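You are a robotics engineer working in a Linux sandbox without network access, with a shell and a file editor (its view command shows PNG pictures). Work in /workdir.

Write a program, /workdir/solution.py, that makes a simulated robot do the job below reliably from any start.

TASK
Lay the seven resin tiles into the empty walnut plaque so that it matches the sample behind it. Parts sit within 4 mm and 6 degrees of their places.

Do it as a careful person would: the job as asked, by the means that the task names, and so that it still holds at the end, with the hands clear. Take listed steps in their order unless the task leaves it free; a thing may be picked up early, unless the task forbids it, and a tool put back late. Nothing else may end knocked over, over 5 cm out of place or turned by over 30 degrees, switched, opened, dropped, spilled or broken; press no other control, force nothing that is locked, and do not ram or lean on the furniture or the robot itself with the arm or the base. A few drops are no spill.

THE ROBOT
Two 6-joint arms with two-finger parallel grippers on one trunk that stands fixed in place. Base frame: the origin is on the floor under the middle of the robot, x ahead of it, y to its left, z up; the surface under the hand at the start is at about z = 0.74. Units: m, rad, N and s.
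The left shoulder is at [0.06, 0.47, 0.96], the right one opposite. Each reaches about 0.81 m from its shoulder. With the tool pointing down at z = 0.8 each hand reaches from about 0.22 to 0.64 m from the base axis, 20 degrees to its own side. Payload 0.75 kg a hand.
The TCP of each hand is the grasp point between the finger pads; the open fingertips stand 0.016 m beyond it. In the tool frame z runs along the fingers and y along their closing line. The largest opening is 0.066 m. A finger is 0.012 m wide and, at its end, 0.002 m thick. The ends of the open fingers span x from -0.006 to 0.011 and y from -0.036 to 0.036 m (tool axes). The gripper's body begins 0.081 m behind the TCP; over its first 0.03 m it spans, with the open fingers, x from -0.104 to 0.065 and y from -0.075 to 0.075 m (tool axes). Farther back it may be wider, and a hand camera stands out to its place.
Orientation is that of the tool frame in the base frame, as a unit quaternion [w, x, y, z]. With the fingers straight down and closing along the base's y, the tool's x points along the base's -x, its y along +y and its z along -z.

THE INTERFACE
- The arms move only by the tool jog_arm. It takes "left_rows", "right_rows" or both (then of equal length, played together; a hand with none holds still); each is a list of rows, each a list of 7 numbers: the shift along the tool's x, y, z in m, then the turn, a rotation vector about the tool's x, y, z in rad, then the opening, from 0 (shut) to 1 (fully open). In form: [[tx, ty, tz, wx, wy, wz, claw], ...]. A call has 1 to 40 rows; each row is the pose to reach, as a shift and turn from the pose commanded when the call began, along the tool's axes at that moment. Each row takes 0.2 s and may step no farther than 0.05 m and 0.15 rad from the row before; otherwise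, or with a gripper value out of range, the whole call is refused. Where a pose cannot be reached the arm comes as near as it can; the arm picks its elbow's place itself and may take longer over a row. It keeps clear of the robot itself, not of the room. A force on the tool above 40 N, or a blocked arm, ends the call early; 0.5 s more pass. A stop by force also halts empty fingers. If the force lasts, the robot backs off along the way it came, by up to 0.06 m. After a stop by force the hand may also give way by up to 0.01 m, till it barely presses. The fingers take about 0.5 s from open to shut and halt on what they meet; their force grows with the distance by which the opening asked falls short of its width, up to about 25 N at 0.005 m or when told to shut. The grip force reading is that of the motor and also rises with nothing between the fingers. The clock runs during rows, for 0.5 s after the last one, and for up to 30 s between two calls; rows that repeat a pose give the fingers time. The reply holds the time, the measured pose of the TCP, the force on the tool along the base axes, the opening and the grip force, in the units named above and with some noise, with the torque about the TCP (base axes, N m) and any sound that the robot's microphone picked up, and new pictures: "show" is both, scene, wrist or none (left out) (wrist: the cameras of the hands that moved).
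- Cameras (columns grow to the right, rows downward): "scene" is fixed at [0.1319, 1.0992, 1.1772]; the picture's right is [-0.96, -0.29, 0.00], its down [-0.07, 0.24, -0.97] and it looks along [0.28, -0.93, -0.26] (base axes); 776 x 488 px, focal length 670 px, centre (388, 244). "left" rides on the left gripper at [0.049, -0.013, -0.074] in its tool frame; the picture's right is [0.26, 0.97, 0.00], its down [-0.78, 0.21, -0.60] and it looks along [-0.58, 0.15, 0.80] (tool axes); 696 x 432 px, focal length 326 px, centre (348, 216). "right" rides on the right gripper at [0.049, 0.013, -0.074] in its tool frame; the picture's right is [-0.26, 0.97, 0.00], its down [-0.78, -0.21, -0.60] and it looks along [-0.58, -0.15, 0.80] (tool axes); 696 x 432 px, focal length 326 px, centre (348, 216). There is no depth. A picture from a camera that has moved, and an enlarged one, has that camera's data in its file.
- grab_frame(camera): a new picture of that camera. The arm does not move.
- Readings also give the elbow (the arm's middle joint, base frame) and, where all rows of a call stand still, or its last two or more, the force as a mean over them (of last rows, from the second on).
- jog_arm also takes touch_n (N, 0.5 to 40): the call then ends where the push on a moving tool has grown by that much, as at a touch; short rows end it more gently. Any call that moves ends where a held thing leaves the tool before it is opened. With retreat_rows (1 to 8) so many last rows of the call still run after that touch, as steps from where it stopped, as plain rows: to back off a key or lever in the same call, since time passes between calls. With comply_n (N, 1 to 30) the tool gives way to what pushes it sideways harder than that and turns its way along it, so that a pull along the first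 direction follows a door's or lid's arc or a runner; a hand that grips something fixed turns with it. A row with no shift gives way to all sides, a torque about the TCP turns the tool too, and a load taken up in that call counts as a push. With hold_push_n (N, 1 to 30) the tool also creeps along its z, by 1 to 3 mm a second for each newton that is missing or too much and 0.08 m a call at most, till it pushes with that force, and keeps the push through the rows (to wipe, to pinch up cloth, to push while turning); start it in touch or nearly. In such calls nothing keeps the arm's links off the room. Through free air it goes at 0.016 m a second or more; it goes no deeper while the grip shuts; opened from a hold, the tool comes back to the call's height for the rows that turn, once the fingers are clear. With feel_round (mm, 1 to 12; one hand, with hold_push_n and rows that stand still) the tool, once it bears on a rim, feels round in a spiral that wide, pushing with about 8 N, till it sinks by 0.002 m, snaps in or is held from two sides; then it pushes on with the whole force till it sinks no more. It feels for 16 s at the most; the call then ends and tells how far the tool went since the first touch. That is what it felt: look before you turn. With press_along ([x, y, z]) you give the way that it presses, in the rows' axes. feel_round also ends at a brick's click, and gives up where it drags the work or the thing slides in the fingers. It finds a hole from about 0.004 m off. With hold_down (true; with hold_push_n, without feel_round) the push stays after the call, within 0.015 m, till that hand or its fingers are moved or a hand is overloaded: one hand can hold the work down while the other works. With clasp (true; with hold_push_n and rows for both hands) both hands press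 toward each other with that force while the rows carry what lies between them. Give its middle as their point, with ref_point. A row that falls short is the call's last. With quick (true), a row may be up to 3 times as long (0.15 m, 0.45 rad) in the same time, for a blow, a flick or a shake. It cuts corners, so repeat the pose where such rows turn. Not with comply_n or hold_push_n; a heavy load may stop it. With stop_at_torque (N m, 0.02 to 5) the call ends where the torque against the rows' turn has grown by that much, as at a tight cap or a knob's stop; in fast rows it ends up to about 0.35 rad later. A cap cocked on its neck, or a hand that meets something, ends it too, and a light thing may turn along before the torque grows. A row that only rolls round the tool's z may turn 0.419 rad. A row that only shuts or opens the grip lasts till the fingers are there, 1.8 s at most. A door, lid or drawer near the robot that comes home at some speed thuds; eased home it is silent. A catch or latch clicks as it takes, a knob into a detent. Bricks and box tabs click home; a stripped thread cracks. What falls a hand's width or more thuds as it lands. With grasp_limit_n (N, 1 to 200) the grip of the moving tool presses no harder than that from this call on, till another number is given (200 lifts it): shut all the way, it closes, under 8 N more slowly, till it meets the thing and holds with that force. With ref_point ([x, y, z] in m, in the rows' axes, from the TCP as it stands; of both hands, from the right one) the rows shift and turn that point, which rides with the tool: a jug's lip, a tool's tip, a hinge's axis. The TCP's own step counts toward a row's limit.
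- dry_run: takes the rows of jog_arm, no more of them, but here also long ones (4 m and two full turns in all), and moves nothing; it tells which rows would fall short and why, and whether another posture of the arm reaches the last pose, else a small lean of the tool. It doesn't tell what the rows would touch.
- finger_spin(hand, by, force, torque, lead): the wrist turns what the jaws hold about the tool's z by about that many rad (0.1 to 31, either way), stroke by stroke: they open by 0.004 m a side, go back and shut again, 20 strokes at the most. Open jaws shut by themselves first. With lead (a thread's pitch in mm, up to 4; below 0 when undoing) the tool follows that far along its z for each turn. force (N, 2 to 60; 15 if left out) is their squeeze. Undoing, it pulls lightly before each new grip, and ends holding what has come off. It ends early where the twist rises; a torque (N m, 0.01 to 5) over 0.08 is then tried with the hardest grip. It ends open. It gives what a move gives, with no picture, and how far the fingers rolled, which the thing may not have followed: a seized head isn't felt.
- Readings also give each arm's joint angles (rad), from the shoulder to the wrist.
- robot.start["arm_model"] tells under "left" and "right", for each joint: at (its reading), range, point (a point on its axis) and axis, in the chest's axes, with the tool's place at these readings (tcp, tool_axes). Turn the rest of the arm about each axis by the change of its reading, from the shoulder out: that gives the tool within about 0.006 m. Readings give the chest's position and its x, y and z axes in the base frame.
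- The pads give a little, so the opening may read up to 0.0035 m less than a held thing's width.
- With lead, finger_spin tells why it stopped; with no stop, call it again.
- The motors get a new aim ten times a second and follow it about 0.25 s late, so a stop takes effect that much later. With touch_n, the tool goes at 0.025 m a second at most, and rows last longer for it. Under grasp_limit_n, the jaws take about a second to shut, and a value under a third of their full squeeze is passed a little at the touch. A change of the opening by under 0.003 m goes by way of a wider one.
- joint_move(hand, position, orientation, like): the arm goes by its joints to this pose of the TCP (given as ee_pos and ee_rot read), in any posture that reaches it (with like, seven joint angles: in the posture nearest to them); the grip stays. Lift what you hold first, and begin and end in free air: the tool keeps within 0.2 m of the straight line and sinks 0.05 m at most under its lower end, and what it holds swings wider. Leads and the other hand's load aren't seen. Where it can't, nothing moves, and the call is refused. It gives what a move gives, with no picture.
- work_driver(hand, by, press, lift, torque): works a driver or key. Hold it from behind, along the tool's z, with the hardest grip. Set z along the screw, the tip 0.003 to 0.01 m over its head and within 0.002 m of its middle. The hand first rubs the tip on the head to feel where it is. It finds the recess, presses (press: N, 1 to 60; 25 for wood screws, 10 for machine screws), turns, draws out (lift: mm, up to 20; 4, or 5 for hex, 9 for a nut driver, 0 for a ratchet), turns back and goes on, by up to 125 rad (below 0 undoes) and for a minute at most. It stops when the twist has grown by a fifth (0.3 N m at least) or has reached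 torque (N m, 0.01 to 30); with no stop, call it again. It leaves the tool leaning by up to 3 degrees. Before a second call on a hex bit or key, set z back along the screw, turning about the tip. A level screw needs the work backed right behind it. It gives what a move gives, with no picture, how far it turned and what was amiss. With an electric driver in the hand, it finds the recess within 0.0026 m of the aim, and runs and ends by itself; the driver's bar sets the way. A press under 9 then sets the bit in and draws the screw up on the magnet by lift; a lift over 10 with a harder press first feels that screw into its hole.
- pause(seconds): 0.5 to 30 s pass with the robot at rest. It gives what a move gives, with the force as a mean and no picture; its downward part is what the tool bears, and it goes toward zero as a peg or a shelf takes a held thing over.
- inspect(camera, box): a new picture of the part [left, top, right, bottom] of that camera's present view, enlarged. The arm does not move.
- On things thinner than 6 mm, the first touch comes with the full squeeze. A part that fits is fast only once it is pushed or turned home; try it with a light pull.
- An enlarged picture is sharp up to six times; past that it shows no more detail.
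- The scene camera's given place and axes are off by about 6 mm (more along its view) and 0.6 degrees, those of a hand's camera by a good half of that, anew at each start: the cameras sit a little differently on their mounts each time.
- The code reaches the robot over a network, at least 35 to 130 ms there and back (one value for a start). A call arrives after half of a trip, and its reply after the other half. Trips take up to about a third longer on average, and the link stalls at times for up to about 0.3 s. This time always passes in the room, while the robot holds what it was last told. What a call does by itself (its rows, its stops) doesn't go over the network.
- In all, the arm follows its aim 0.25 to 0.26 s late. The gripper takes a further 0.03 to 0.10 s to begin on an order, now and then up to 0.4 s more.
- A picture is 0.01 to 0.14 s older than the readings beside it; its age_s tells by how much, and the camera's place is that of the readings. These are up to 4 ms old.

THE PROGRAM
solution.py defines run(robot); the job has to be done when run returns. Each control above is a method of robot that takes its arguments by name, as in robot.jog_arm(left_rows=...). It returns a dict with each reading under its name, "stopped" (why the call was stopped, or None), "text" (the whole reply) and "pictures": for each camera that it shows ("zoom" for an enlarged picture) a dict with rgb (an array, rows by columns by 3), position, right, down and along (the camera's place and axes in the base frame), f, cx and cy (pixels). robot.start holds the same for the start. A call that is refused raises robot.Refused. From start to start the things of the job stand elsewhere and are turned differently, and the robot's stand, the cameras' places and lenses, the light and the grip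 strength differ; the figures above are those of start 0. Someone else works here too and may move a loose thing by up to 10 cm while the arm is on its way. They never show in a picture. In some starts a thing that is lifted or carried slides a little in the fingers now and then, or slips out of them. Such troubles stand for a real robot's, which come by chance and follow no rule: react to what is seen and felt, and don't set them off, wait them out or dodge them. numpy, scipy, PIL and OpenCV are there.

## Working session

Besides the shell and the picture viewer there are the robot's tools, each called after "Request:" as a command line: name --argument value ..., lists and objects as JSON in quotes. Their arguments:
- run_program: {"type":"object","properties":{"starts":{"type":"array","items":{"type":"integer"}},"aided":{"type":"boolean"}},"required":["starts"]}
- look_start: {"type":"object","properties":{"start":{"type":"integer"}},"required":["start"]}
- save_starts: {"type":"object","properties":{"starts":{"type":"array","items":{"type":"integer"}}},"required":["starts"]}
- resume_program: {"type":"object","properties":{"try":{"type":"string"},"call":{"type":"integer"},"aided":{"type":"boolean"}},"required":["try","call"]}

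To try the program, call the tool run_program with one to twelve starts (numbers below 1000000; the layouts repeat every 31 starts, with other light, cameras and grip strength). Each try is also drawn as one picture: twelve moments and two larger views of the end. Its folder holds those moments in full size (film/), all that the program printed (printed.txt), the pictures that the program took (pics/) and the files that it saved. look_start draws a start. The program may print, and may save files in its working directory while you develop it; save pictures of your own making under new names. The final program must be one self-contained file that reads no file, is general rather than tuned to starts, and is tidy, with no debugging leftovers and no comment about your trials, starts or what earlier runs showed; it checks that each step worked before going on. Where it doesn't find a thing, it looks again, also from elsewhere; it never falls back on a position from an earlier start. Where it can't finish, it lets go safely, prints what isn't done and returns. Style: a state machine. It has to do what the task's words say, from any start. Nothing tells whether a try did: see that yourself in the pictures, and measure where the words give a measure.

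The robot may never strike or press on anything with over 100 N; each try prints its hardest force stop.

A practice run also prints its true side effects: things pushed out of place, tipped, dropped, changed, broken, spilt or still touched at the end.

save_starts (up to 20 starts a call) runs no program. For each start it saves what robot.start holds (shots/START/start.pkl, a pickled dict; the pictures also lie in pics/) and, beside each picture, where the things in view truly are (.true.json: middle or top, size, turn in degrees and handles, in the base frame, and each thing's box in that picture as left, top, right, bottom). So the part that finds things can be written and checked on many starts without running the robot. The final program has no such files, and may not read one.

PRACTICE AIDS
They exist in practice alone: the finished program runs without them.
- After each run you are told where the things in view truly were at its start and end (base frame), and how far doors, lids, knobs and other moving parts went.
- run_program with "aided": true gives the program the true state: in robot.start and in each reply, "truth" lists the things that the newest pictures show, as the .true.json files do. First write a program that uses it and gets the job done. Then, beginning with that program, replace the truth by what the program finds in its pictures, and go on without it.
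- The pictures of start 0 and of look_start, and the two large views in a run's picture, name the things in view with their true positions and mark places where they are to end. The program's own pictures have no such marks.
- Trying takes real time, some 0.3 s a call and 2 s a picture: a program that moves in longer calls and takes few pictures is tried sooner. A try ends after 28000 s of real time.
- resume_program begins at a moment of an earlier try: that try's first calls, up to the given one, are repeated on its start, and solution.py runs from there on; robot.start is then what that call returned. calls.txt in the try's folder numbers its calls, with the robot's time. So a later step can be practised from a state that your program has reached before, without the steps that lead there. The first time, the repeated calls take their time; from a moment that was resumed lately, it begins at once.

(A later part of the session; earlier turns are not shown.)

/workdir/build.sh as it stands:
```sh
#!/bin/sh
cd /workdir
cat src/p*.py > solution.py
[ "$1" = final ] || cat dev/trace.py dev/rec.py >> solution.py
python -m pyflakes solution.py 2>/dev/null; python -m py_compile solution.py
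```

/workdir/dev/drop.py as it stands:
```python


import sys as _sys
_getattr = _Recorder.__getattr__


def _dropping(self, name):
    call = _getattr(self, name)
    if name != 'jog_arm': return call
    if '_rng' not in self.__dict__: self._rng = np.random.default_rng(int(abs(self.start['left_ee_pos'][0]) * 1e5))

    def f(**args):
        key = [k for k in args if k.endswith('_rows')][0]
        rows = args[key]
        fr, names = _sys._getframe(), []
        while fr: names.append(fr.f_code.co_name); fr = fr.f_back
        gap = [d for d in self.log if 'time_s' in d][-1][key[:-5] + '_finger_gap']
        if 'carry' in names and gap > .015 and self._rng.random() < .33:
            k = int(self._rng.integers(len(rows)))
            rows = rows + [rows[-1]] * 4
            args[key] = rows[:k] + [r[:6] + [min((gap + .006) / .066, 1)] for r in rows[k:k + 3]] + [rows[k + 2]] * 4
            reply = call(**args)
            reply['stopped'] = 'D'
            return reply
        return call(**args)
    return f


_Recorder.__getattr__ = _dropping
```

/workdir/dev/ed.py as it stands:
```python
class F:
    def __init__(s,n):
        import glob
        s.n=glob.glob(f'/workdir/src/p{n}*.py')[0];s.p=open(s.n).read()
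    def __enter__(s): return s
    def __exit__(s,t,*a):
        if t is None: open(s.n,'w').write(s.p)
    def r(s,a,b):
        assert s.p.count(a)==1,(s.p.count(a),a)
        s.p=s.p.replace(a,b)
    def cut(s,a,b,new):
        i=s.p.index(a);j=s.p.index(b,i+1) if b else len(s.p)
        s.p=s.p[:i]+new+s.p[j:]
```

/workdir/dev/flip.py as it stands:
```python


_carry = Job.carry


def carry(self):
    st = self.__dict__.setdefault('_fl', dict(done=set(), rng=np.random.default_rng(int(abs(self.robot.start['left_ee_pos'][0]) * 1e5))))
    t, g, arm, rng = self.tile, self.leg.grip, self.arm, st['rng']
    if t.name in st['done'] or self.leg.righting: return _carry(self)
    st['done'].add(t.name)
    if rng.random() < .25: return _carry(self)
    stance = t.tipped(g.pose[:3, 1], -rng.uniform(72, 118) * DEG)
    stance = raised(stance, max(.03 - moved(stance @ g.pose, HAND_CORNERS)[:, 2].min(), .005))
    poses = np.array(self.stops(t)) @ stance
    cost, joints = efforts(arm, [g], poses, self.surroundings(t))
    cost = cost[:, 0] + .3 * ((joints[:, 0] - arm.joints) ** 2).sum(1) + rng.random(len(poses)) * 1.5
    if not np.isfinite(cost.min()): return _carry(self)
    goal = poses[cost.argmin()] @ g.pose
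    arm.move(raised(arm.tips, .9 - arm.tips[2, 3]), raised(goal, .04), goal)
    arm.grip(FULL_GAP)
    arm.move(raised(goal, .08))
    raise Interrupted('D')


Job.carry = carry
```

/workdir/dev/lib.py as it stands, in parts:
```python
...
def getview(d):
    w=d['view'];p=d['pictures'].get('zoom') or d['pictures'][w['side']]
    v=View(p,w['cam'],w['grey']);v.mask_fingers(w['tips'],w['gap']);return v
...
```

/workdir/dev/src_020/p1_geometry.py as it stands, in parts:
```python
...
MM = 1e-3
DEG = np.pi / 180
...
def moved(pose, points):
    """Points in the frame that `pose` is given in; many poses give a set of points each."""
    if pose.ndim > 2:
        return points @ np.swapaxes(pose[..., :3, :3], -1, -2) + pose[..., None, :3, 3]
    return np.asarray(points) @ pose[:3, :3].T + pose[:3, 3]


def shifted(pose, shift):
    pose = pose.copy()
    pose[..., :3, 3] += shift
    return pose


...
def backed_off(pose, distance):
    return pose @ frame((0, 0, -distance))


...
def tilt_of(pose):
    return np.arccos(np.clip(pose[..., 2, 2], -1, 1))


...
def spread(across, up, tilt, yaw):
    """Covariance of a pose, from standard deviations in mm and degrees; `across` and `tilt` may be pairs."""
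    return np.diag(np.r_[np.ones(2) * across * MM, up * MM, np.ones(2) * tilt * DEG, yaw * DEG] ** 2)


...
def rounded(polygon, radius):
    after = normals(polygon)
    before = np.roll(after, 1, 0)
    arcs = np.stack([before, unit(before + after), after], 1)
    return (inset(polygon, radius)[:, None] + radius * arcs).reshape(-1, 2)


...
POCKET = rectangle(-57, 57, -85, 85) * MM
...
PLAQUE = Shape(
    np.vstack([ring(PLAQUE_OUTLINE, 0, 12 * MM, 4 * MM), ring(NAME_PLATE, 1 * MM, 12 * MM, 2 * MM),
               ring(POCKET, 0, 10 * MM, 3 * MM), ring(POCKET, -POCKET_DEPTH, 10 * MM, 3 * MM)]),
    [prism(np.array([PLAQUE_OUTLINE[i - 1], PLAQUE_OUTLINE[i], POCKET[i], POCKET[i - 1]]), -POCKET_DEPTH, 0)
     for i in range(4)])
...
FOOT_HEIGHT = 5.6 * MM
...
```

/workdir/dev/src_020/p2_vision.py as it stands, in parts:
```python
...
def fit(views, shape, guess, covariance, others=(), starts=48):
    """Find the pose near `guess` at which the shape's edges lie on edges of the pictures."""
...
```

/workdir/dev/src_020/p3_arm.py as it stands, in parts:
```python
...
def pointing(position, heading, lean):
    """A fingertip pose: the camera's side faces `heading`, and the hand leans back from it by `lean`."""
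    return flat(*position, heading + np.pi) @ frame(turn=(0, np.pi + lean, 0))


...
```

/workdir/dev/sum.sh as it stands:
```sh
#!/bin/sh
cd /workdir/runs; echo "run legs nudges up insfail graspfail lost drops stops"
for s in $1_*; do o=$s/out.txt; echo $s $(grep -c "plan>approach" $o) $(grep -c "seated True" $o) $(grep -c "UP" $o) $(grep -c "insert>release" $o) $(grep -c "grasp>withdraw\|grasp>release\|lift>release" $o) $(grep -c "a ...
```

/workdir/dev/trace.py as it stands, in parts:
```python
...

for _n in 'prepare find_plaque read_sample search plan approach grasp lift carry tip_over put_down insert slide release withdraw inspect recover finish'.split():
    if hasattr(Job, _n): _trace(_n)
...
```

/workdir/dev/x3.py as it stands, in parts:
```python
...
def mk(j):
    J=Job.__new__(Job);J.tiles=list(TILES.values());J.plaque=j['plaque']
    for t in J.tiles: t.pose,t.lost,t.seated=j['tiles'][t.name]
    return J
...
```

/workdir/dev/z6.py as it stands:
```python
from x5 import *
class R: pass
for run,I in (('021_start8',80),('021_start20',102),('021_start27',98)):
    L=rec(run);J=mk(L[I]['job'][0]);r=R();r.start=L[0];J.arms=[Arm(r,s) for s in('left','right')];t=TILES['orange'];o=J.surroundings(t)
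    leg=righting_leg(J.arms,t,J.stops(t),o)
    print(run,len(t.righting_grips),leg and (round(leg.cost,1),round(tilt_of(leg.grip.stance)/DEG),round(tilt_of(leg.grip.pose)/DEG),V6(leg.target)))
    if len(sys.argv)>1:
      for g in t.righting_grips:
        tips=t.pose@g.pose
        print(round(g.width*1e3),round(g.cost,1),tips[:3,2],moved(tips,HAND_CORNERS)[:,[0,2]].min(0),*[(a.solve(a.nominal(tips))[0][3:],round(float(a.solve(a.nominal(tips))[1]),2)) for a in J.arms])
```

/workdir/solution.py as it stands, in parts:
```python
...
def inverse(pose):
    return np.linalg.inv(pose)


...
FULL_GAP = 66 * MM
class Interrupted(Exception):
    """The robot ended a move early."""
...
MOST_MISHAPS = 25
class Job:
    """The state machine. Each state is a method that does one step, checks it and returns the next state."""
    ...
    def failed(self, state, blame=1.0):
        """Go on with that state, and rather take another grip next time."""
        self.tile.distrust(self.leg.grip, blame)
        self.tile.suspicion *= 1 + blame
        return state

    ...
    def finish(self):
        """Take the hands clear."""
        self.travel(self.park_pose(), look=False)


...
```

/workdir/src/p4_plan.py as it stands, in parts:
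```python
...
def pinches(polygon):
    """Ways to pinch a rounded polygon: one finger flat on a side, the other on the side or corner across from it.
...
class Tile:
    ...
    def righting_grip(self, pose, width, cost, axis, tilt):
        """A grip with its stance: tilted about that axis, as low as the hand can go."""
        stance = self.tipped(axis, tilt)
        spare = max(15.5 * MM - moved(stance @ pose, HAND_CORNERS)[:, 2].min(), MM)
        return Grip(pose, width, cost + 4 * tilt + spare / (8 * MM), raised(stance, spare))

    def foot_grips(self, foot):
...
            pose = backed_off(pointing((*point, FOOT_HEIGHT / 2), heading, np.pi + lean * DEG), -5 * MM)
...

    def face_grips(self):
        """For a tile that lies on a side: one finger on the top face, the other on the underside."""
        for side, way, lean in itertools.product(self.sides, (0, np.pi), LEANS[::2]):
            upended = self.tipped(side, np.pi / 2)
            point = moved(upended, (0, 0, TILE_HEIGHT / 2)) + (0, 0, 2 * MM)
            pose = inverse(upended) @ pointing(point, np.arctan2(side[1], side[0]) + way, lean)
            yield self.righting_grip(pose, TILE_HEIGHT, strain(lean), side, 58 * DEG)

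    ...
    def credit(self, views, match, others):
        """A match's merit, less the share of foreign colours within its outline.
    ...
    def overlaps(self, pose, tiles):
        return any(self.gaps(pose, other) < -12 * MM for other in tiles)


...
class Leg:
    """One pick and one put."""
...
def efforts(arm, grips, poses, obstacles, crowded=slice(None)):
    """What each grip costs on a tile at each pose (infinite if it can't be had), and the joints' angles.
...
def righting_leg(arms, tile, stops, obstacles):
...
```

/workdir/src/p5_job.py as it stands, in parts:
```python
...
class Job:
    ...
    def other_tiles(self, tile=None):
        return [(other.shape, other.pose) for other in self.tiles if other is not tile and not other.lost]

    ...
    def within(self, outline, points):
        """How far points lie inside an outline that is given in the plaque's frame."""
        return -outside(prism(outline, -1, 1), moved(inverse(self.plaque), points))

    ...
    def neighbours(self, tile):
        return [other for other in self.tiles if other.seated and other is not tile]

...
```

```bash
cd /workdir/dev; python - <<'E'
from ed import F
with F(4) as f:
    f.cut('    def foot_grips(','    def face_grips(','''    def foot_grips(self, foot):
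        """For a tile that lies upside down: across the foot. Only a hand that leans far over can then tip it."""
        for (point, heading, width, fault), (lean, tilt) in itertools.product(
                pinches(rounded(foot, MM)), ((54, 60), (42, 66), (0, 180), (-24, 180))):
            pose = backed_off(pointing((*point, FOOT_HEIGHT / 2), heading, np.pi + lean * DEG), -5 * MM)
            yield self.righting_grip(pose, width, fault, pose[:3, 1], tilt * DEG)

''')
    f.cut('def righting_leg(',None,'''def righting_leg(arms, tile, stops, obstacles):
    """The cheapest way to tip an overturned tile face up at one of the stops, or to lay it there so that it can be."""
    tipping = [grip for grip in tile.righting_grips if tilt_of(grip.stance) < np.pi / 2]
    legs = []
    for arm, grip in itertools.product(arms, tile.righting_grips):
        cost, before = efforts(arm, [grip], tile.pose[None], obstacles)
        if cost < np.inf:
            poses = np.array(stops) @ grip.stance
            total, after = efforts(arm, [grip], poses, obstacles)
            total += cost + 0.3 * ((after - before) ** 2).sum(-1)
            if tilt_of(grip.stance) > np.pi / 2:
                total += np.min([efforts(other, tipping, poses, ())[0] for other in arms], (0, 2))[:, None]
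            legs.append(Leg(total.min(), arm, grip, poses[total.argmin()]))
    return min((leg for leg in legs if leg.cost < np.inf), key=lambda leg: leg.cost, default=None)
''')
with F(5) as f:
    f.r('''        tile.lost = credit(best) < 0.5 or sunk and tile.overlaps(level.pose, self.neighbours(tile))
''','''        no_room = (self.within(POCKET, moved(level.pose, tile.corners)).min() < -8 * MM
                   or tile.overlaps(level.pose, self.neighbours(tile)))
        tile.lost = credit(best) < 0.5 or sunk and no_room
''')
E
python z6.py
```

```text
021_start8 80 (np.float64(32.0), 180, 24, array([350.01,  28.43, 757.5 , 166.3 , -68.88,   0.  ]))
021_start20 80 (np.float64(32.0), 180, 0, array([ 349.73,  132.95,  757.5 , -147.67,  102.92,    0.  ]))
021_start27 80 (np.float64(32.0), 180, 0, array([ 343.01,  -74.91,  757.5 , -178.46,   23.49,    0.  ]))
```

```bash
cd /workdir; ./build.sh; cat dev/flip.py >> solution.py; awk 'length>120{print FILENAME":"FNR}' src/p*.py
```

```text
(no output)
```

Request:
run_program --starts '[8,20,27]' --aided true

```text
start 8: the program ran to its end; ended at 862 s after 338 calls; force stops 0; side effects: none; picture: runs/022_start8/film.png
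truly, at the start (base frame, m): green inlay tile middle [0.458, 0.089, 0.758], turned -60.0 degrees; pink inlay tile middle [0.486, 0.189, 0.758], turned -165.0 degrees; orange inlay tile middle [0.559, 0.084, 0.758], turned 137.0 degrees; white inlay tile middle [0.598, 0.183, 0.758], turned -50.0 degrees; teal inlay tile middle [0.468, -0.305, 0.758], turned -170.0 degrees; purple inlay tile middle [0.605, -0.513, 0.749], turned 22.0 degrees; blue inlay tile middle [0.587, -0.319, 0.758], turned -55.0 degrees; empty walnut plaque middle [0.532, -0.11, 0.758], turned -90.0 degrees; inlay work board middle [0.672, -0.11, 0.748], turned -90.0 degrees; finished sample middle [0.772, -0.11, 0.846], turned -90.0 degrees
truly, at the end (base frame, m): green inlay tile middle [0.56, -0.162, 0.771], turned -89.0 degrees; pink inlay tile middle [0.504, -0.12, 0.771], turned -90.0 degrees; orange inlay tile middle [0.511, -0.169, 0.771], turned -90.0 degrees; white inlay tile middle [0.533, -0.113, 0.771], turned -90.0 degrees; teal inlay tile middle [0.556, -0.054, 0.771], turned -90.0 degrees; purple inlay tile middle [0.562, -0.112, 0.771], turned -90.0 degrees; blue inlay tile middle [0.509, -0.054, 0.771], turned -90.0 degrees; empty walnut plaque middle [0.533, -0.11, 0.758], turned -90.0 degrees
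All seven tiles are in place.

start 20: the program ran to its end; ended at 1078 s after 419 calls; force stops 0; side effects: none; picture: runs/022_start20/film.png
truly, at the start (base frame, m): green inlay tile middle [0.458, 0.189, 0.758], turned -60.0 degrees; pink inlay tile middle [0.457, 0.309, 0.758], turned 109.0 degrees; orange inlay tile middle [0.57, 0.193, 0.758], turned -25.0 degrees; white inlay tile middle [0.598, 0.283, 0.758], turned -50.0 degrees; teal inlay tile middle [0.468, -0.205, 0.758], turned -170.0 degrees; purple inlay tile middle [0.503, -0.34, 0.758], turned 48.0 degrees; blue inlay tile middle [0.588, -0.203, 0.758], turned -60.0 degrees; empty walnut plaque middle [0.532, -0.01, 0.758], turned -90.0 degrees
truly, at the end (base frame, m): green inlay tile middle [0.561, -0.063, 0.771], turned -90.0 degrees; pink inlay tile middle [0.503, -0.018, 0.771], turned -90.0 degrees; orange inlay tile middle [0.51, -0.069, 0.771], turned -90.0 degrees; white inlay tile middle [0.534, -0.012, 0.771], turned -90.0 degrees; teal inlay tile middle [0.555, 0.046, 0.771], turned -90.0 degrees; purple inlay tile middle [0.561, -0.015, 0.771], turned -90.0 degrees; blue inlay tile middle [0.509, 0.046, 0.771], turned -91.0 degrees
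All seven tiles are in place.

start 27: the program ran to its end; ended at 1332 s after 491 calls; force stops 0; side effects: none; picture: runs/022_start27/film.png
truly, at the start (base frame, m): green inlay tile middle [0.447, 0.195, 0.758], turned 30.0 degrees; pink inlay tile middle [0.486, 0.289, 0.758], turned -165.0 degrees; orange inlay tile middle [0.57, 0.193, 0.758], turned -25.0 degrees; white inlay tile middle [0.598, 0.283, 0.758], turned -50.0 degrees; teal inlay tile middle [0.468, -0.205, 0.758], turned -170.0 degrees; purple inlay tile middle [0.503, -0.32, 0.758], turned -40.0 degrees; blue inlay tile middle [0.567, -0.218, 0.758], turned 120.0 degrees; empty walnut plaque middle [0.532, -0.01, 0.758], turned -90.0 degrees
truly, at the end (base frame, m): green inlay tile middle [0.561, -0.063, 0.771], turned -90.0 degrees; pink inlay tile middle [0.503, -0.02, 0.771], turned -90.0 degrees; orange inlay tile middle [0.511, -0.07, 0.771], turned -90.0 degrees; white inlay tile middle [0.533, -0.016, 0.771], turned -90.0 degrees; teal inlay tile middle [0.555, 0.046, 0.771], turned -90.0 degrees; purple inlay tile middle [0.561, -0.015, 0.771], turned -90.0 degrees; blue inlay tile middle [0.508, 0.046, 0.771], turned -90.0 degrees
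All seven tiles are in place.
```

```bash
cd /workdir; cp -r src dev/src_022; grep -c "recover>carry" runs/01[5-9]*/out.txt runs/02*/out.txt | grep -v ":0"; echo; cat runs/01[5-9]*/out.txt runs/02*/out.txt | grep -B1 "early" | grep -v "^--" | paste - - | grep -v "early: D\|left the tool" | sed -E 's/^#[0-9-]+ [0-9]+s ([a-z_]+>[a-z_]+).*early: (.{0,60}).*/\1 \2/' | sort | uniq -c; for s in 8 20 27; do grep -c "RIGHT" runs/022_start$s/out.txt; done
```

```text
runs/016_start115/out.txt:1
runs/019_start10/out.txt:4
runs/019_start3/out.txt:6
runs/021_start13/out.txt:5
runs/021_start20/out.txt:3
runs/021_start27/out.txt:2
runs/021_start8/out.txt:4
runs/022_start20/out.txt:2
runs/022_start27/out.txt:5
runs/022_start8/out.txt:2

      1 approach>grasp stopped in row 10 (left hand): the force on the tool passed 
      1 carry>insert stopped in row 9 (right hand): the force on the tool passed 
      3 plan>approach out of reach
      3 recover>carry out of reach
2
2
6
```

```bash
cd /workdir/dev; cat > z7.py <<'E'
from x3 import *
def one(run):
    L=rec(run);rows=[]
    js=[(d['i'],j) for d in L for j in d.get('job',[])]
    for (i,j),(i2,j2) in zip(js,js[1:]):
        if j['state']!='inspect' or j2['state']=='recover': continue
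        vs=[d for d in L[i:i2+1] if 'view' in d]
        if len(vs)<5: continue
        J=mk(j);views=[getview(d) for d in (vs[-5],vs[-3],vs[-1])]
        rows.append([max(fit([v], PLAQUE, shifted(J.plaque,s), spread(1, 0.5, 0.25, 0.3), J.other_tiles(), starts=100).merit for v in views) for s in((0,0,0),(.02,.03,0))])
    return rows
if __name__=='__main__':
    a=np.array(sum(Pool(2).map(one,sorted(glob.glob('/workdir/runs/01[568]_*')),1),[]));print(len(a),np.percentile(a,[0,1,10,50,90,100],axis=0).T)
E
python z7.py
```

```text
391 [[0.75 0.76 0.79 0.84 0.88 0.92]
 [0.2  0.24 0.33 0.42 0.48 0.58]]
```

```bash
cd /workdir/dev; python - <<'E'
from ed import F
with F(4) as f:
    f.r('''    final: bool = False
''','''    final: bool = False
    source: np.ndarray = None   # where the tile was picked up
    setbacks: int = 0
''')
with F(5) as f:
    f.r('''        for view in views:
            seen = fit([view], PLAQUE, self.plaque, spread(1, 0.5, 0.25, 0.3), self.other_tiles(), starts=100)
            view.pose = self.plaque @ inverse(seen.pose) @ view.pose
''','''        matches = [fit([view], PLAQUE, self.plaque, spread(1, 0.5, 0.25, 0.3), self.other_tiles(), starts=100)
                   for view in views]
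        if max(match.merit for match in matches) < 0.6:
            self.lose(known)
            return self.find_plaque
        for view, match in zip(views, matches):
            view.pose = self.plaque @ inverse(match.pose) @ view.pose
''')
    f.r('''        for tile in waiting:
            tile.lost, tile.seated, tile.attempts = True, False, tile.attempts + 4
        return self.search
''','''        self.lose(waiting)
        return self.search
''')
    f.r('''    def recover(self):''','''    def lose(self, tiles):
        """Stop trusting where these tiles were seen."""
        for tile in tiles:
            tile.lost, tile.seated, tile.attempts = True, False, tile.attempts + 4

    def recover(self):''')
    f.r('''        if self.mishaps >= MOST_MISHAPS:
            return self.give_up("too many moves ended early")
        if self.held is not None:
            return self.failed(self.carry)
        arm.opening = FULL_GAP
''','''        if self.held is not None:
            self.leg.setbacks += 1
            return self.failed(self.carry if self.leg.setbacks < 3 and self.mishaps < MOST_MISHAPS else self.put_back)
        arm.opening = FULL_GAP
        if self.mishaps >= MOST_MISHAPS:
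            return self.finish
''')
    f.cut('    def give_up(','    def finish(','''    def put_back(self):
        """Return the held tile to where it was picked up."""
        self.leg.target, self.leg.final = self.leg.source, False
        return self.carry

    def give_up(self, reason):
        print(f"Stopping: {reason}.")
        return self.finish

''')
    f.r('''        if not waiting:
            return self.search if undone else self.finish
''','''        if not undone or self.mishaps >= MOST_MISHAPS:
            return self.finish
        if not waiting:
            return self.search
''')
    f.r('''        self.held = inverse(arm.tips) @ tile.pose
        self.held[1, 3]''','''        self.leg.source, self.held = tile.pose, inverse(arm.tips) @ tile.pose
        self.held[1, 3]''')
E
cd ..; ./build.sh; awk 'length>120{print FILENAME":"FNR}' src/p*.py; grep -n "let_go\|give_up" src/p5*; sed -i 's/ recover finish/ recover put_back finish/' dev/trace.py; ./build.sh; cat dev/drop.py >> solution.py; cat >> dev/hick.py <<'E'


_insert = Job.insert


def insert(self):
    n = self.__dict__.setdefault('_hk', {})
    n[self.tile.name] = n.get(self.tile.name, 0) + 1
    if self.tile.name == 'green' and n['green'] <= 3: raise Interrupted('H')
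    return _insert(self)


Job.insert = insert
E
cat dev/hick.py >> solution.py; python -m py_compile solution.py
```

```text
234:                return self.give_up(f"the {self.arm.side} camera doesn't find its fingers")
243:                return self.give_up(f"the {arm.side} camera doesn't find the plaque")
286:        return self.give_up("the sample's pattern isn't recognised")
542:    def give_up(self, reason):
```

Request:
run_program --starts '[156,157,160,163,165,168,170,174,177,181]' --aided true

```text
start 156: the program ran to its end; ended at 1044 s after 378 calls; force stops 0; side effects: none; picture: runs/023_start156/film.png
truly, at the start (base frame, m): green inlay tile middle [0.458, 0.239, 0.758], turned -60.0 degrees; pink inlay tile middle [0.501, 0.337, 0.758], turned -165.0 degrees; orange inlay tile middle [0.57, 0.243, 0.758], turned -25.0 degrees; white inlay tile middle [0.598, 0.333, 0.758], turned -50.0 degrees; teal inlay tile middle [0.468, -0.155, 0.758], turned -170.0 degrees; purple inlay tile middle [0.507, -0.285, 0.758], turned -139.0 degrees; blue inlay tile middle [0.587, -0.168, 0.758], turned -55.0 degrees; empty walnut plaque middle [0.532, 0.04, 0.758], turned -90.0 degrees; inlay work board middle [0.672, 0.04, 0.748], turned -90.0 degrees
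truly, at the end (base frame, m): green inlay tile middle [0.561, -0.013, 0.771], turned -90.0 degrees; pink inlay tile middle [0.504, 0.03, 0.771], turned -90.0 degrees; orange inlay tile middle [0.511, -0.02, 0.771], turned -90.0 degrees; white inlay tile middle [0.532, 0.036, 0.771], turned -90.0 degrees; teal inlay tile middle [0.556, 0.096, 0.771], turned -90.0 degrees; purple inlay tile middle [0.562, 0.035, 0.771], turned -90.0 degrees; blue inlay tile middle [0.509, 0.096, 0.771], turned -90.0 degrees
All seven tiles are in place.

start 157: the program ran to its end; ended at 1575 s after 575 calls; force stops 0; side effects: none; picture: runs/023_start157/film.png
truly, at the start (base frame, m): green inlay tile middle [0.458, 0.189, 0.758], turned -60.0 degrees; pink inlay tile middle [0.486, 0.289, 0.758], turned -165.0 degrees; orange inlay tile middle [0.57, 0.193, 0.758], turned -25.0 degrees; white inlay tile middle [0.599, 0.299, 0.758], turned -149.0 degrees; teal inlay tile middle [0.468, -0.205, 0.758], turned -170.0 degrees; purple inlay tile middle [0.526, -0.379, 0.758], turned 89.0 degrees; blue inlay tile middle [0.601, -0.208, 0.758], turned -28.0 degrees; empty walnut plaque middle [0.532, -0.01, 0.758], turned -90.0 degrees
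truly, at the end (base frame, m): green inlay tile middle [0.561, -0.063, 0.771], turned -90.0 degrees; pink inlay tile middle [0.503, -0.02, 0.771], turned -90.0 degrees; orange inlay tile middle [0.51, -0.07, 0.771], turned -90.0 degrees; white inlay tile middle [0.531, -0.014, 0.771], turned -90.0 degrees; teal inlay tile middle [0.554, 0.046, 0.771], turned -90.0 degrees; purple inlay tile middle [0.561, -0.014, 0.771], turned -90.0 degrees; blue inlay tile middle [0.508, 0.046, 0.771], turned -90.0 degrees
All seven tiles are in place.

start 160: the program ran to its end; ended at 861 s after 351 calls; force stops 0; side effects: none; picture: runs/023_start160/film.png
truly, at the start (base frame, m): green inlay tile middle [0.458, 0.189, 0.758], turned -60.0 degrees; pink inlay tile middle [0.486, 0.289, 0.758], turned -165.0 degrees; orange inlay tile middle [0.572, 0.164, 0.758], turned 10.0 degrees; white inlay tile middle [0.598, 0.283, 0.758], turned -50.0 degrees; teal inlay tile middle [0.468, -0.205, 0.758], turned -170.0 degrees; purple inlay tile middle [0.503, -0.319, 0.758], turned -40.0 degrees; blue inlay tile middle [0.588, -0.194, 0.758], turned -51.0 degrees; empty walnut plaque middle [0.532, -0.01, 0.758], turned -90.0 degrees
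truly, at the end (base frame, m): green inlay tile middle [0.56, -0.063, 0.771], turned -90.0 degrees; pink inlay tile middle [0.503, -0.018, 0.771], turned -90.0 degrees; orange inlay tile middle [0.51, -0.069, 0.771], turned -90.0 degrees; white inlay tile middle [0.532, -0.013, 0.771], turned -89.0 degrees; teal inlay tile middle [0.554, 0.046, 0.771], turned -90.0 degrees; purple inlay tile middle [0.56, -0.012, 0.771], turned -89.0 degrees; blue inlay tile middle [0.508, 0.046, 0.771], turned -90.0 degrees
All seven tiles are in place.

start 163: the program ran to its end; ended at 891 s after 367 calls; force stops 0; side effects: none; picture: runs/023_start163/film.png
truly, at the start (base frame, m): green inlay tile middle [0.458, 0.089, 0.758], turned -60.0 degrees; pink inlay tile middle [0.486, 0.189, 0.758], turned -165.0 degrees; orange inlay tile middle [0.559, 0.084, 0.758], turned 137.0 degrees; white inlay tile middle [0.598, 0.183, 0.758], turned -50.0 degrees; teal inlay tile middle [0.468, -0.305, 0.758], turned -170.0 degrees; purple inlay tile middle [0.605, -0.513, 0.749], turned 22.0 degrees; blue inlay tile middle [0.587, -0.319, 0.758], turned -55.0 degrees; empty walnut plaque middle [0.532, -0.11, 0.758], turned -90.0 degrees; inlay work board middle [0.672, -0.11, 0.748], turned -90.0 degrees; finished sample middle [0.772, -0.11, 0.846], turned -90.0 degrees
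truly, at the end (base frame, m): green inlay tile middle [0.561, -0.163, 0.771], turned -89.0 degrees; pink inlay tile middle [0.504, -0.12, 0.771], turned -90.0 degrees; orange inlay tile middle [0.511, -0.169, 0.771], turned -90.0 degrees; white inlay tile middle [0.533, -0.112, 0.771], turned -90.0 degrees; teal inlay tile middle [0.556, -0.053, 0.771], turned -90.0 degrees; purple inlay tile middle [0.561, -0.113, 0.771], turned -90.0 degrees; blue inlay tile middle [0.509, -0.053, 0.771], turned -90.0 degrees; empty walnut plaque middle [0.533, -0.109, 0.758], turned -90.0 degrees
All seven tiles are in place.

start 165: the program ran to its end; ended at 1073 s after 435 calls; force stops 0; side effects: none; picture: runs/023_start165/film.png
truly, at the start (base frame, m): green inlay tile middle [0.458, 0.239, 0.758], turned -60.0 degrees; pink inlay tile middle [0.486, 0.339, 0.758], turned -165.0 degrees; orange inlay tile middle [0.591, 0.232, 0.758], turned -72.0 degrees; white inlay tile middle [0.598, 0.333, 0.758], turned -50.0 degrees; teal inlay tile middle [0.468, -0.155, 0.758], turned -170.0 degrees; purple inlay tile middle [0.531, -0.303, 0.758], turned 68.0 degrees; blue inlay tile middle [0.587, -0.169, 0.758], turned -55.0 degrees; empty walnut plaque middle [0.532, 0.04, 0.758], turned -90.0 degrees
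truly, at the end (base frame, m): green inlay tile middle [0.561, -0.013, 0.771], turned -89.0 degrees; pink inlay tile middle [0.504, 0.031, 0.771], turned -91.0 degrees; orange inlay tile middle [0.511, -0.02, 0.771], turned -90.0 degrees; white inlay tile middle [0.534, 0.035, 0.771], turned -90.0 degrees; teal inlay tile middle [0.555, 0.096, 0.771], turned -90.0 degrees; purple inlay tile middle [0.562, 0.036, 0.771], turned -90.0 degrees; blue inlay tile middle [0.509, 0.096, 0.771], turned -90.0 degrees
All seven tiles are in place.

start 168: the program ran to its end; ended at 1072 s after 420 calls; force stops 0; side effects: none; picture: runs/023_start168/film.png
truly, at the start (base frame, m): green inlay tile middle [0.468, 0.123, 0.758], turned -96.0 degrees; pink inlay tile middle [0.478, 0.266, 0.758], turned 4.0 degrees; orange inlay tile middle [0.57, 0.143, 0.758], turned -25.0 degrees; white inlay tile middle [0.598, 0.233, 0.758], turned -50.0 degrees; teal inlay tile middle [0.468, -0.255, 0.758], turned -170.0 degrees; purple inlay tile middle [0.42, -0.455, 0.749], turned 180.0 degrees; blue inlay tile middle [0.581, -0.267, 0.758], turned -136.0 degrees; empty walnut plaque middle [0.532, -0.06, 0.758], turned -90.0 degrees; inlay work board middle [0.672, -0.06, 0.748], turned -90.0 degrees; finished sample middle [0.772, -0.06, 0.846], turned -90.0 degrees
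truly, at the end (base frame, m): green inlay tile middle [0.561, -0.114, 0.771], turned -90.0 degrees; pink inlay tile middle [0.504, -0.069, 0.771], turned -90.0 degrees; orange inlay tile middle [0.511, -0.119, 0.771], turned -90.0 degrees; white inlay tile middle [0.533, -0.063, 0.771], turned -90.0 degrees; teal inlay tile middle [0.556, -0.004, 0.771], turned -90.0 degrees; purple inlay tile middle [0.562, -0.062, 0.771], turned -90.0 degrees; blue inlay tile middle [0.51, -0.004, 0.771], turned -90.0 degrees
All seven tiles are in place.

start 170: the program ran to its end; ended at 1217 s after 451 calls; force stops 0; side effects: none; picture: runs/023_start170/film.png
truly, at the start (base frame, m): green inlay tile middle [0.458, 0.139, 0.758], turned -60.0 degrees; pink inlay tile middle [0.486, 0.239, 0.758], turned -165.0 degrees; orange inlay tile middle [0.574, 0.112, 0.758], turned 140.0 degrees; white inlay tile middle [0.583, 0.224, 0.758], turned -175.0 degrees; teal inlay tile middle [0.468, -0.255, 0.758], turned -170.0 degrees; purple inlay tile middle [0.497, -0.395, 0.758], turned 2.0 degrees; blue inlay tile middle [0.582, -0.261, 0.758], turned 134.0 degrees; empty walnut plaque middle [0.532, -0.06, 0.758], turned -90.0 degrees; inlay work board middle [0.672, -0.06, 0.748], turned -90.0 degrees
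truly, at the end (base frame, m): green inlay tile middle [0.561, -0.113, 0.771], turned -90.0 degrees; pink inlay tile middle [0.504, -0.07, 0.771], turned -90.0 degrees; orange inlay tile middle [0.511, -0.119, 0.771], turned -90.0 degrees; white inlay tile middle [0.532, -0.063, 0.771], turned -90.0 degrees; teal inlay tile middle [0.556, -0.003, 0.771], turned -90.0 degrees; purple inlay tile middle [0.561, -0.063, 0.771], turned -89.0 degrees; blue inlay tile middle [0.509, -0.003, 0.771], turned -90.0 degrees
All seven tiles are in place.

start 174: the program ran to its end; ended at 1354 s after 576 calls; force stops 0; side effects: none; picture: runs/023_start174/film.png
truly, at the start (base frame, m): green inlay tile middle [0.458, 0.239, 0.758], turned -60.0 degrees; pink inlay tile middle [0.486, 0.339, 0.758], turned -165.0 degrees; orange inlay tile middle [0.57, 0.228, 0.758], turned -40.0 degrees; white inlay tile middle [0.585, 0.356, 0.758], turned 53.0 degrees; teal inlay tile middle [0.468, -0.155, 0.758], turned -170.0 degrees; purple inlay tile middle [0.504, -0.31, 0.758], turned -171.0 degrees; blue inlay tile middle [0.587, -0.169, 0.758], turned -55.0 degrees; empty walnut plaque middle [0.532, 0.04, 0.758], turned -90.0 degrees; inlay work board middle [0.672, 0.04, 0.748], turned -90.0 degrees; finished sample middle [0.772, 0.04, 0.846], turned -90.0 degrees
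truly, at the end (base frame, m): green inlay tile middle [0.561, -0.015, 0.771], turned -90.0 degrees; pink inlay tile middle [0.504, 0.029, 0.771], turned -90.0 degrees; orange inlay tile middle [0.511, -0.021, 0.771], turned -90.0 degrees; white inlay tile middle [0.531, 0.036, 0.771], turned -90.0 degrees; teal inlay tile middle [0.554, 0.094, 0.771], turned -89.0 degrees; purple inlay tile middle [0.561, 0.034, 0.771], turned -90.0 degrees; blue inlay tile middle [0.509, 0.095, 0.771], turned -90.0 degrees
All seven tiles are in place.

start 177: the program ran to its end; ended at 836 s after 336 calls; force stops 0; side effects: none; picture: runs/023_start177/film.png
truly, at the start (base frame, m): green inlay tile middle [0.458, 0.139, 0.758], turned -60.0 degrees; pink inlay tile middle [0.486, 0.239, 0.758], turned -165.0 degrees; orange inlay tile middle [0.57, 0.143, 0.758], turned -25.0 degrees; white inlay tile middle [0.598, 0.233, 0.758], turned -50.0 degrees; teal inlay tile middle [0.455, -0.263, 0.758], turned 79.0 degrees; purple inlay tile middle [0.506, -0.402, 0.758], turned 114.0 degrees; blue inlay tile middle [0.587, -0.268, 0.758], turned -55.0 degrees; empty walnut plaque middle [0.532, -0.06, 0.758], turned -90.0 degrees; inlay work board middle [0.672, -0.06, 0.748], turned -90.0 degrees
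truly, at the end (base frame, m): green inlay tile middle [0.561, -0.112, 0.771], turned -90.0 degrees; pink inlay tile middle [0.504, -0.07, 0.771], turned -90.0 degrees; orange inlay tile middle [0.511, -0.119, 0.771], turned -90.0 degrees; white inlay tile middle [0.533, -0.063, 0.771], turned -90.0 degrees; teal inlay tile middle [0.556, -0.003, 0.771], turned -90.0 degrees; purple inlay tile middle [0.561, -0.064, 0.771], turned -90.0 degrees; blue inlay tile middle [0.509, -0.004, 0.771], turned -90.0 degrees
All seven tiles are in place.

start 181: the program ran to its end; ended at 2073 s after 668 calls; force stops 0; side effects: none; picture: runs/023_start181/film.png
truly, at the start (base frame, m): green inlay tile middle [0.458, 0.239, 0.758], turned -60.0 degrees; pink inlay tile middle [0.465, 0.363, 0.758], turned 84.0 degrees; orange inlay tile middle [0.57, 0.243, 0.758], turned -25.0 degrees; white inlay tile middle [0.598, 0.333, 0.758], turned -50.0 degrees; teal inlay tile middle [0.468, -0.155, 0.758], turned -170.0 degrees; purple inlay tile middle [0.504, -0.292, 0.758], turned -131.0 degrees; blue inlay tile middle [0.587, -0.168, 0.758], turned -55.0 degrees; empty walnut plaque middle [0.532, 0.04, 0.758], turned -90.0 degrees; inlay work board middle [0.672, 0.04, 0.748], turned -90.0 degrees
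truly, at the end (base frame, m): green inlay tile middle [0.562, -0.015, 0.771], turned -90.0 degrees; pink inlay tile middle [0.505, 0.032, 0.771], turned -90.0 degrees; orange inlay tile middle [0.208, 0.163, 0.749], turned -1.0 degrees; white inlay tile middle [0.533, 0.036, 0.771], turned -90.0 degrees; teal inlay tile middle [0.556, 0.095, 0.771], turned -90.0 degrees; purple inlay tile middle [0.562, 0.034, 0.771], turned -90.0 degrees; blue inlay tile middle [0.509, 0.095, 0.771], turned -90.0 degrees
Not in place: orange.
```

```bash
cd /workdir; cp -r src dev/src_023; sh dev/sum.sh 023; grep -c RIGHT runs/023*/out.txt | grep -v :0; grep -E "orange|early" runs/023_start181/out.txt | cut -c1-140 | head -40; grep -B3 -A8 put_back runs/023_start156/out.txt | cut -c1-110 | head -16
```

```text
run legs nudges up insfail graspfail lost drops stops
023_start156 20 4 0 0 0 2 4 1
023_start157 39 6 3 0 1 6 16 3
023_start160 18 2 1 0 0 0 7 0
023_start163 18 5 1 0 0 0 9 3
023_start165 22 7 1 0 0 0 8 0
023_start168 24 3 2 0 0 0 12 1
023_start170 26 1 0 0 1 2 14 3
023_start174 34 11 0 0 0 0 13 3
023_start177 16 0 1 0 0 0 8 3
023_start181 45 4 6 0 18 5 12 3
runs/023_start181/out.txt:21
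A move ended early: D
A move ended early: D
A move ended early: D
A move ended early: D
#159-158 395s plan>approach == orange left FINAL c6.7 h-74 l30 w50.3 room 4.0 seated False
A move ended early: D
#169-169 425s search>plan lost [] orange at 484.3 160.4 766.7 4.0 179.7 0.5 tilt 180
#170-169 425s plan>approach == orange left RIGHT c32.2 h-0 l0 w45.8 room 4.0 seated False
#180-179 479s plan>approach == orange left RIGHT c33.2 h-170 l24 w45.8 room 4.0 seated False
#191-190 535s plan>approach == orange left RIGHT c34.0 h180 l0 w45.8 room 4.0 seated False
#201-200 578s plan>approach == orange left RIGHT c34.7 h10 l0 w45.8 room 4.0 seated False
#212-213 644s search>plan lost [] orange at 483.2 161.3 766.9 -4.2 -179.2 0.5 tilt 179
#214-213 644s plan>approach == orange left RIGHT c35.3 h180 l24 w45.8 room 4.0 seated False
#224-223 691s plan>approach == orange left RIGHT c36.1 h-170 l0 w45.8 room 4.0 seated False
#233-232 733s plan>approach == orange left RIGHT c37.4 h-0 l24 w45.8 room 4.0 seated False
#243-242 777s plan>approach == orange left RIGHT c38.4 h-170 l24 w45.8 room 4.0 seated False
#254-253 822s plan>approach == orange left RIGHT c39.4 h-0 l0 w45.8 room 4.0 seated False
#266-265 870s plan>approach == orange left RIGHT c39.9 h10 l0 w45.8 room 4.0 seated False
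#275-274 914s plan>approach == orange left RIGHT c40.5 h10 l24 w45.8 room 4.0 seated False
#283-282 948s plan>approach == orange left RIGHT c40.7 h180 l0 w45.8 room 4.0 seated False
#294-293 993s plan>approach == orange left RIGHT c42.4 h180 l24 w45.8 room 4.0 seated False
#304-303 1034s plan>approach == orange left RIGHT c43.2 h-170 l0 w45.8 room 4.0 seated False
#313-312 1078s plan>approach == orange left RIGHT c44.3 h-0 l24 w45.8 room 4.0 seated False
#324-323 1128s plan>approach == orange left RIGHT c45.3 h-170 l24 w45.8 room 4.0 seated False
#335-334 1173s plan>approach == orange left RIGHT c45.7 h10 l24 w45.8 room 4.0 seated False
#347-346 1216s plan>approach == orange left RIGHT c46.1 h-0 l0 w45.8 room 4.0 seated False
#361-362 1265s search>plan lost [] orange at 357.8 89.4 756.0 -0.4 -179.1 0.9 tilt 179
#363-362 1265s plan>approach == orange left RIGHT c23.5 h180 l-42 w45.8 room 4.0 seated False
#365-364 1282s plan>approach == orange left RIGHT c23.5 h180 l-42 w45.8 room 4.0 seated False
#377-378 1345s search>inspect lost [] orange at 485.5 29.8 783.2 3.8 7.6 163.7 tilt 6
#383-383 1362s search>plan lost [] orange at 467.1 38.8 798.5 1.6 -113.3 0.5 tilt 113
#384-383 1362s plan>approach == orange left RIGHT c8.7 h90 l-0 w16.5 room 4.0 seated False
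#385-385 1406s search>plan lost [] orange at 469.6 52.5 800.9 11.8 -103.9 -7.9 tilt 104
#386-385 1406s plan>approach == orange left stop c18.7 h-0 l-48 w31.9 room 4.0 seated False
#388-387 1427s search>plan lost ['orange'] orange at 469.6 52.5 800.9 11.8 -103.9 -7.9 tilt 104
A move ended early: D
#401-402 1485s search>plan lost ['orange'] teal at 361.3 -51.1 739.0 0.1 -0.0 -47.5 tilt 0
A move ended early: D
#414-415 1521s search>inspect lost ['orange'] teal at 545.3 3.0 763.0 -0.1 -0.0 -8.8 tilt 0
A move ended early: H
```

View /workdir/runs/023_start181/film.png

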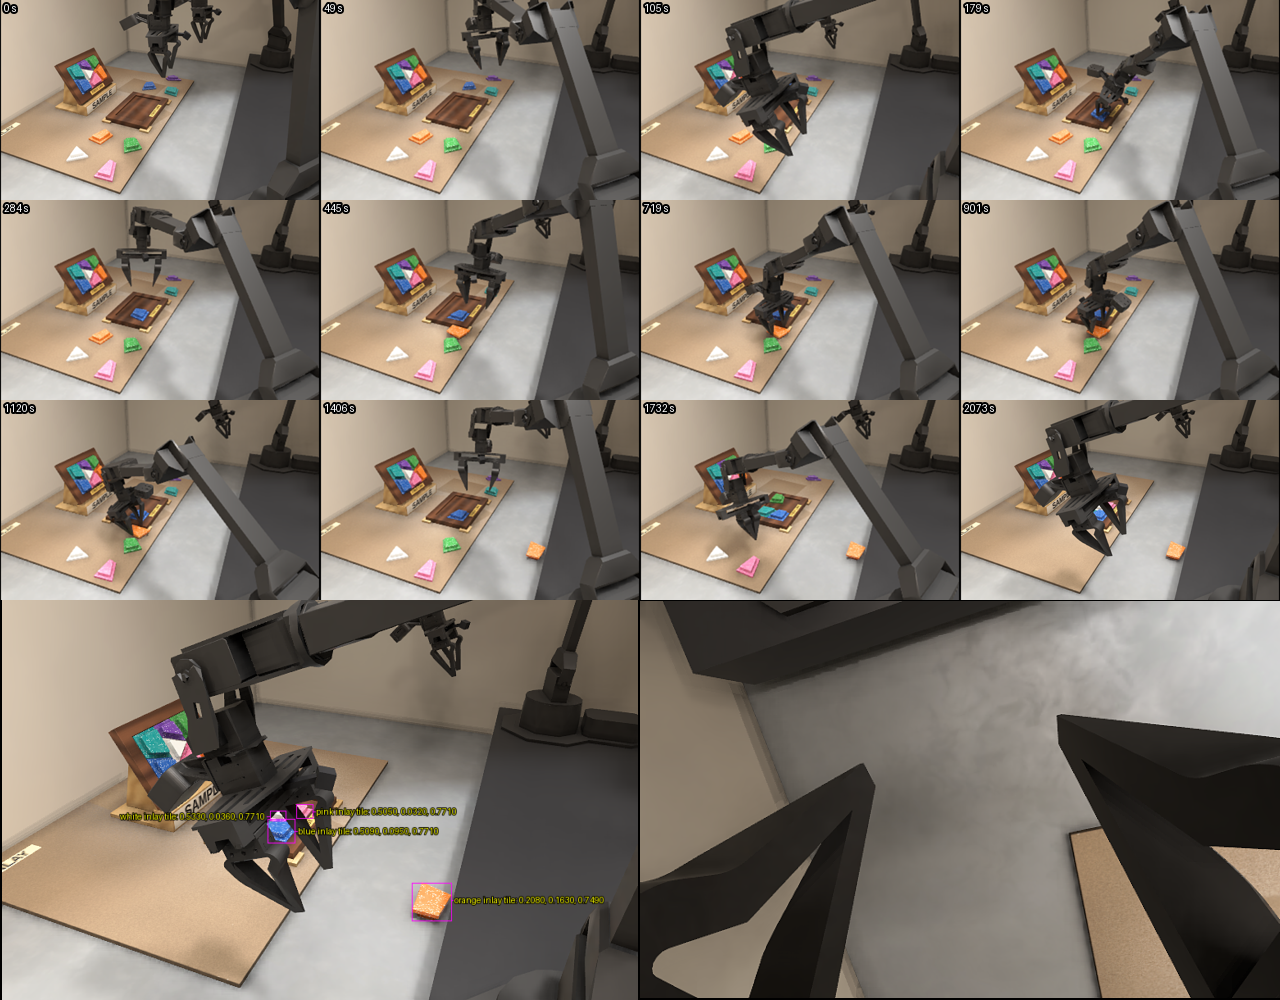

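```bash
cd /workdir; o=runs/023_start181/out.txt; sed -n '/^#170-169/,/^#191-190/p' $o | cut -c1-120; sed -n '/^#347-346/,/^#377-378/p' $o | cut -c1-120; grep -c "lift>release" $o;  grep -c "grasp>withdraw" $o; grep -c put_back runs/023*/out.txt | tr '\n' ' '; cd dev; python - <<'E'
from x5 import *
L=rec('023_start181')
for d in L[352:379]:
    if 'truth' in d:
        t=[t for t in d['truth'] if t['name'].startswith('orange')]
        print(d['i'],d['left_ee_pos'],d['left_finger_gap'],t and (t[0]['centre'],t[0]['tilt']))
E
```

```text
#170-169 425s plan>approach == orange left RIGHT c32.2 h-0 l0 w45.8 room 4.0 seated False
#170-172 450s approach>grasp at 485.0 160.5 766.4 4.1 179.7 0.4 tilt 180
#173-177 473s grasp>withdraw
#178-179 479s withdraw>plan
#180-179 479s plan>approach == orange left RIGHT c33.2 h-170 l24 w45.8 room 4.0 seated False
#180-182 506s approach>grasp at 484.8 160.3 765.5 4.0 179.7 0.3 tilt 180
#183-188 530s grasp>withdraw
#189-190 535s withdraw>plan
#191-190 535s plan>approach == orange left RIGHT c34.0 h180 l0 w45.8 room 4.0 seated False
#347-346 1216s plan>approach == orange left RIGHT c46.1 h-0 l0 w45.8 room 4.0 seated False
#347-347 1226s approach>grasp at 484.3 163.5 765.8 10.4 179.5 -0.7 tilt 180
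#348-354 1245s grasp>lift gap 45.1 held 1.5 -0.0 2.0 -0.0 0.3 0.1
#355-355 1247s lift>carry gap 45.1 held 0.4 0.1 -1.0 -0.4 0.6 -0.4
#356-356 1251s carry>tip_over gap 45.1 held 0.5 0.1 -1.0 -0.4 0.6 -0.4
#357-360 1259s tip_over>search
#361-362 1265s search>plan lost [] orange at 357.8 89.4 756.0 -0.4 -179.1 0.9 tilt 179
#363-362 1265s plan>approach == orange left RIGHT c23.5 h180 l-42 w45.8 room 4.0 seated False
#363-364 1282s approach>plan at 364.8 153.4 758.1 10.5 -178.8 1.9 tilt 179
#365-364 1282s plan>approach == orange left RIGHT c23.5 h180 l-42 w45.8 room 4.0 seated False
#365-365 1296s approach>grasp at 363.6 153.5 758.5 -9.4 177.4 -0.8 tilt 178
#366-372 1312s grasp>release gap 0.0 held 0.1 -0.0 1.1 0.1 -0.2 -0.1
#373-374 1314s release>withdraw
#375-376 1320s withdraw>search
#377-378 1345s search>inspect lost [] orange at 485.5 29.8 783.2 3.8 7.6 163.7 tilt 6
0
17
runs/023_start156/out.txt:0 runs/023_start157/out.txt:2 runs/023_start160/out.txt:0 runs/023_start163/out.txt:2 runs/023_start165/out.txt:0 runs/023_start168/out.txt:0 runs/023_start170/out.txt:2 runs/023_start174/out.txt:2 runs/023_start177/out.txt:2 runs/023_start181/out.txt:2 352 [0.4679, 0.1773, 0.7773] 0.0578 ([0.469, 0.183, 0.758], 180)
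353 [0.468, 0.1775, 0.7771] 0.0579 ([0.469, 0.183, 0.758], 180)
354 [0.4671, 0.1769, 0.7738] 0.0451 ([0.469, 0.184, 0.758], 180)
355 [0.4652, 0.178, 0.7909] 0.0451 ([0.467, 0.185, 0.775], 179)
356 [0.3318, 0.1004, 0.7863] 0.0451 ([0.335, 0.109, 0.77], 180)
357 [0.3369, 0.1029, 0.7695] 0.0451 ([0.34, 0.112, 0.753], 179)
358 [0.3378, 0.103, 0.7661] 0.0451 ([0.341, 0.112, 0.749], 179)
359 [0.3397, 0.1034, 0.7659] 0.0661 ([0.341, 0.112, 0.749], 180)
360 [0.3412, 0.1006, 0.8231] 0.0661 ([0.341, 0.112, 0.749], 180)
361 [0.3167, 0.1825, 0.9274] 0.0661 ([0.341, 0.112, 0.749], 180)
362 [0.312, 0.2037, 0.9365] 0.0661 ([0.341, 0.112, 0.749], 180)
363 [0.3796, 0.1032, 0.8321] 0.0661 ([0.341, 0.112, 0.749], 180)
364 [0.3806, 0.1023, 0.7875] 0.0661 ([0.348, 0.174, 0.749], 180)
365 [0.389, 0.1758, 0.7901] 0.0661 ([0.348, 0.174, 0.749], 180)
366 [0.3682, 0.1733, 0.7725] 0.0592 ([0.348, 0.174, 0.749], 180)
367 [0.364, 0.1736, 0.7641] 0.0592 ([0.348, 0.174, 0.749], 180)
368 [0.3662, 0.1723, 0.7699] 0.0592 ([0.348, 0.174, 0.749], 180)
369 [0.356, 0.171, 0.7576] 0.0592 ([0.348, 0.174, 0.749], 180)
370 [0.3567, 0.173, 0.7567] 0.0592 ([0.348, 0.174, 0.749], 180)
371 [0.3575, 0.1717, 0.7589] 0.0592 ([0.348, 0.174, 0.749], 180)
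372 [0.3578, 0.1703, 0.7603] 0.0 ([0.208, 0.163, 0.749], 180)
373 [0.3583, 0.1698, 0.76] 0.0 ([0.208, 0.163, 0.749], 180)
374 [0.3582, 0.1698, 0.7602] 0.0078 ([0.208, 0.163, 0.749], 180)
375 [0.3704, 0.1704, 0.7749] 0.0078 ([0.208, 0.163, 0.749], 180)
376 [0.3966, 0.1739, 0.8055] 0.0662 ([0.208, 0.163, 0.749], 180)
377 [0.247, 0.1735, 0.9333] 0.0662 ([0.208, 0.163, 0.749], 180)
378 [0.408, 0.2272, 0.9279] 0.0662 ([0.208, 0.163, 0.749], 180)
```

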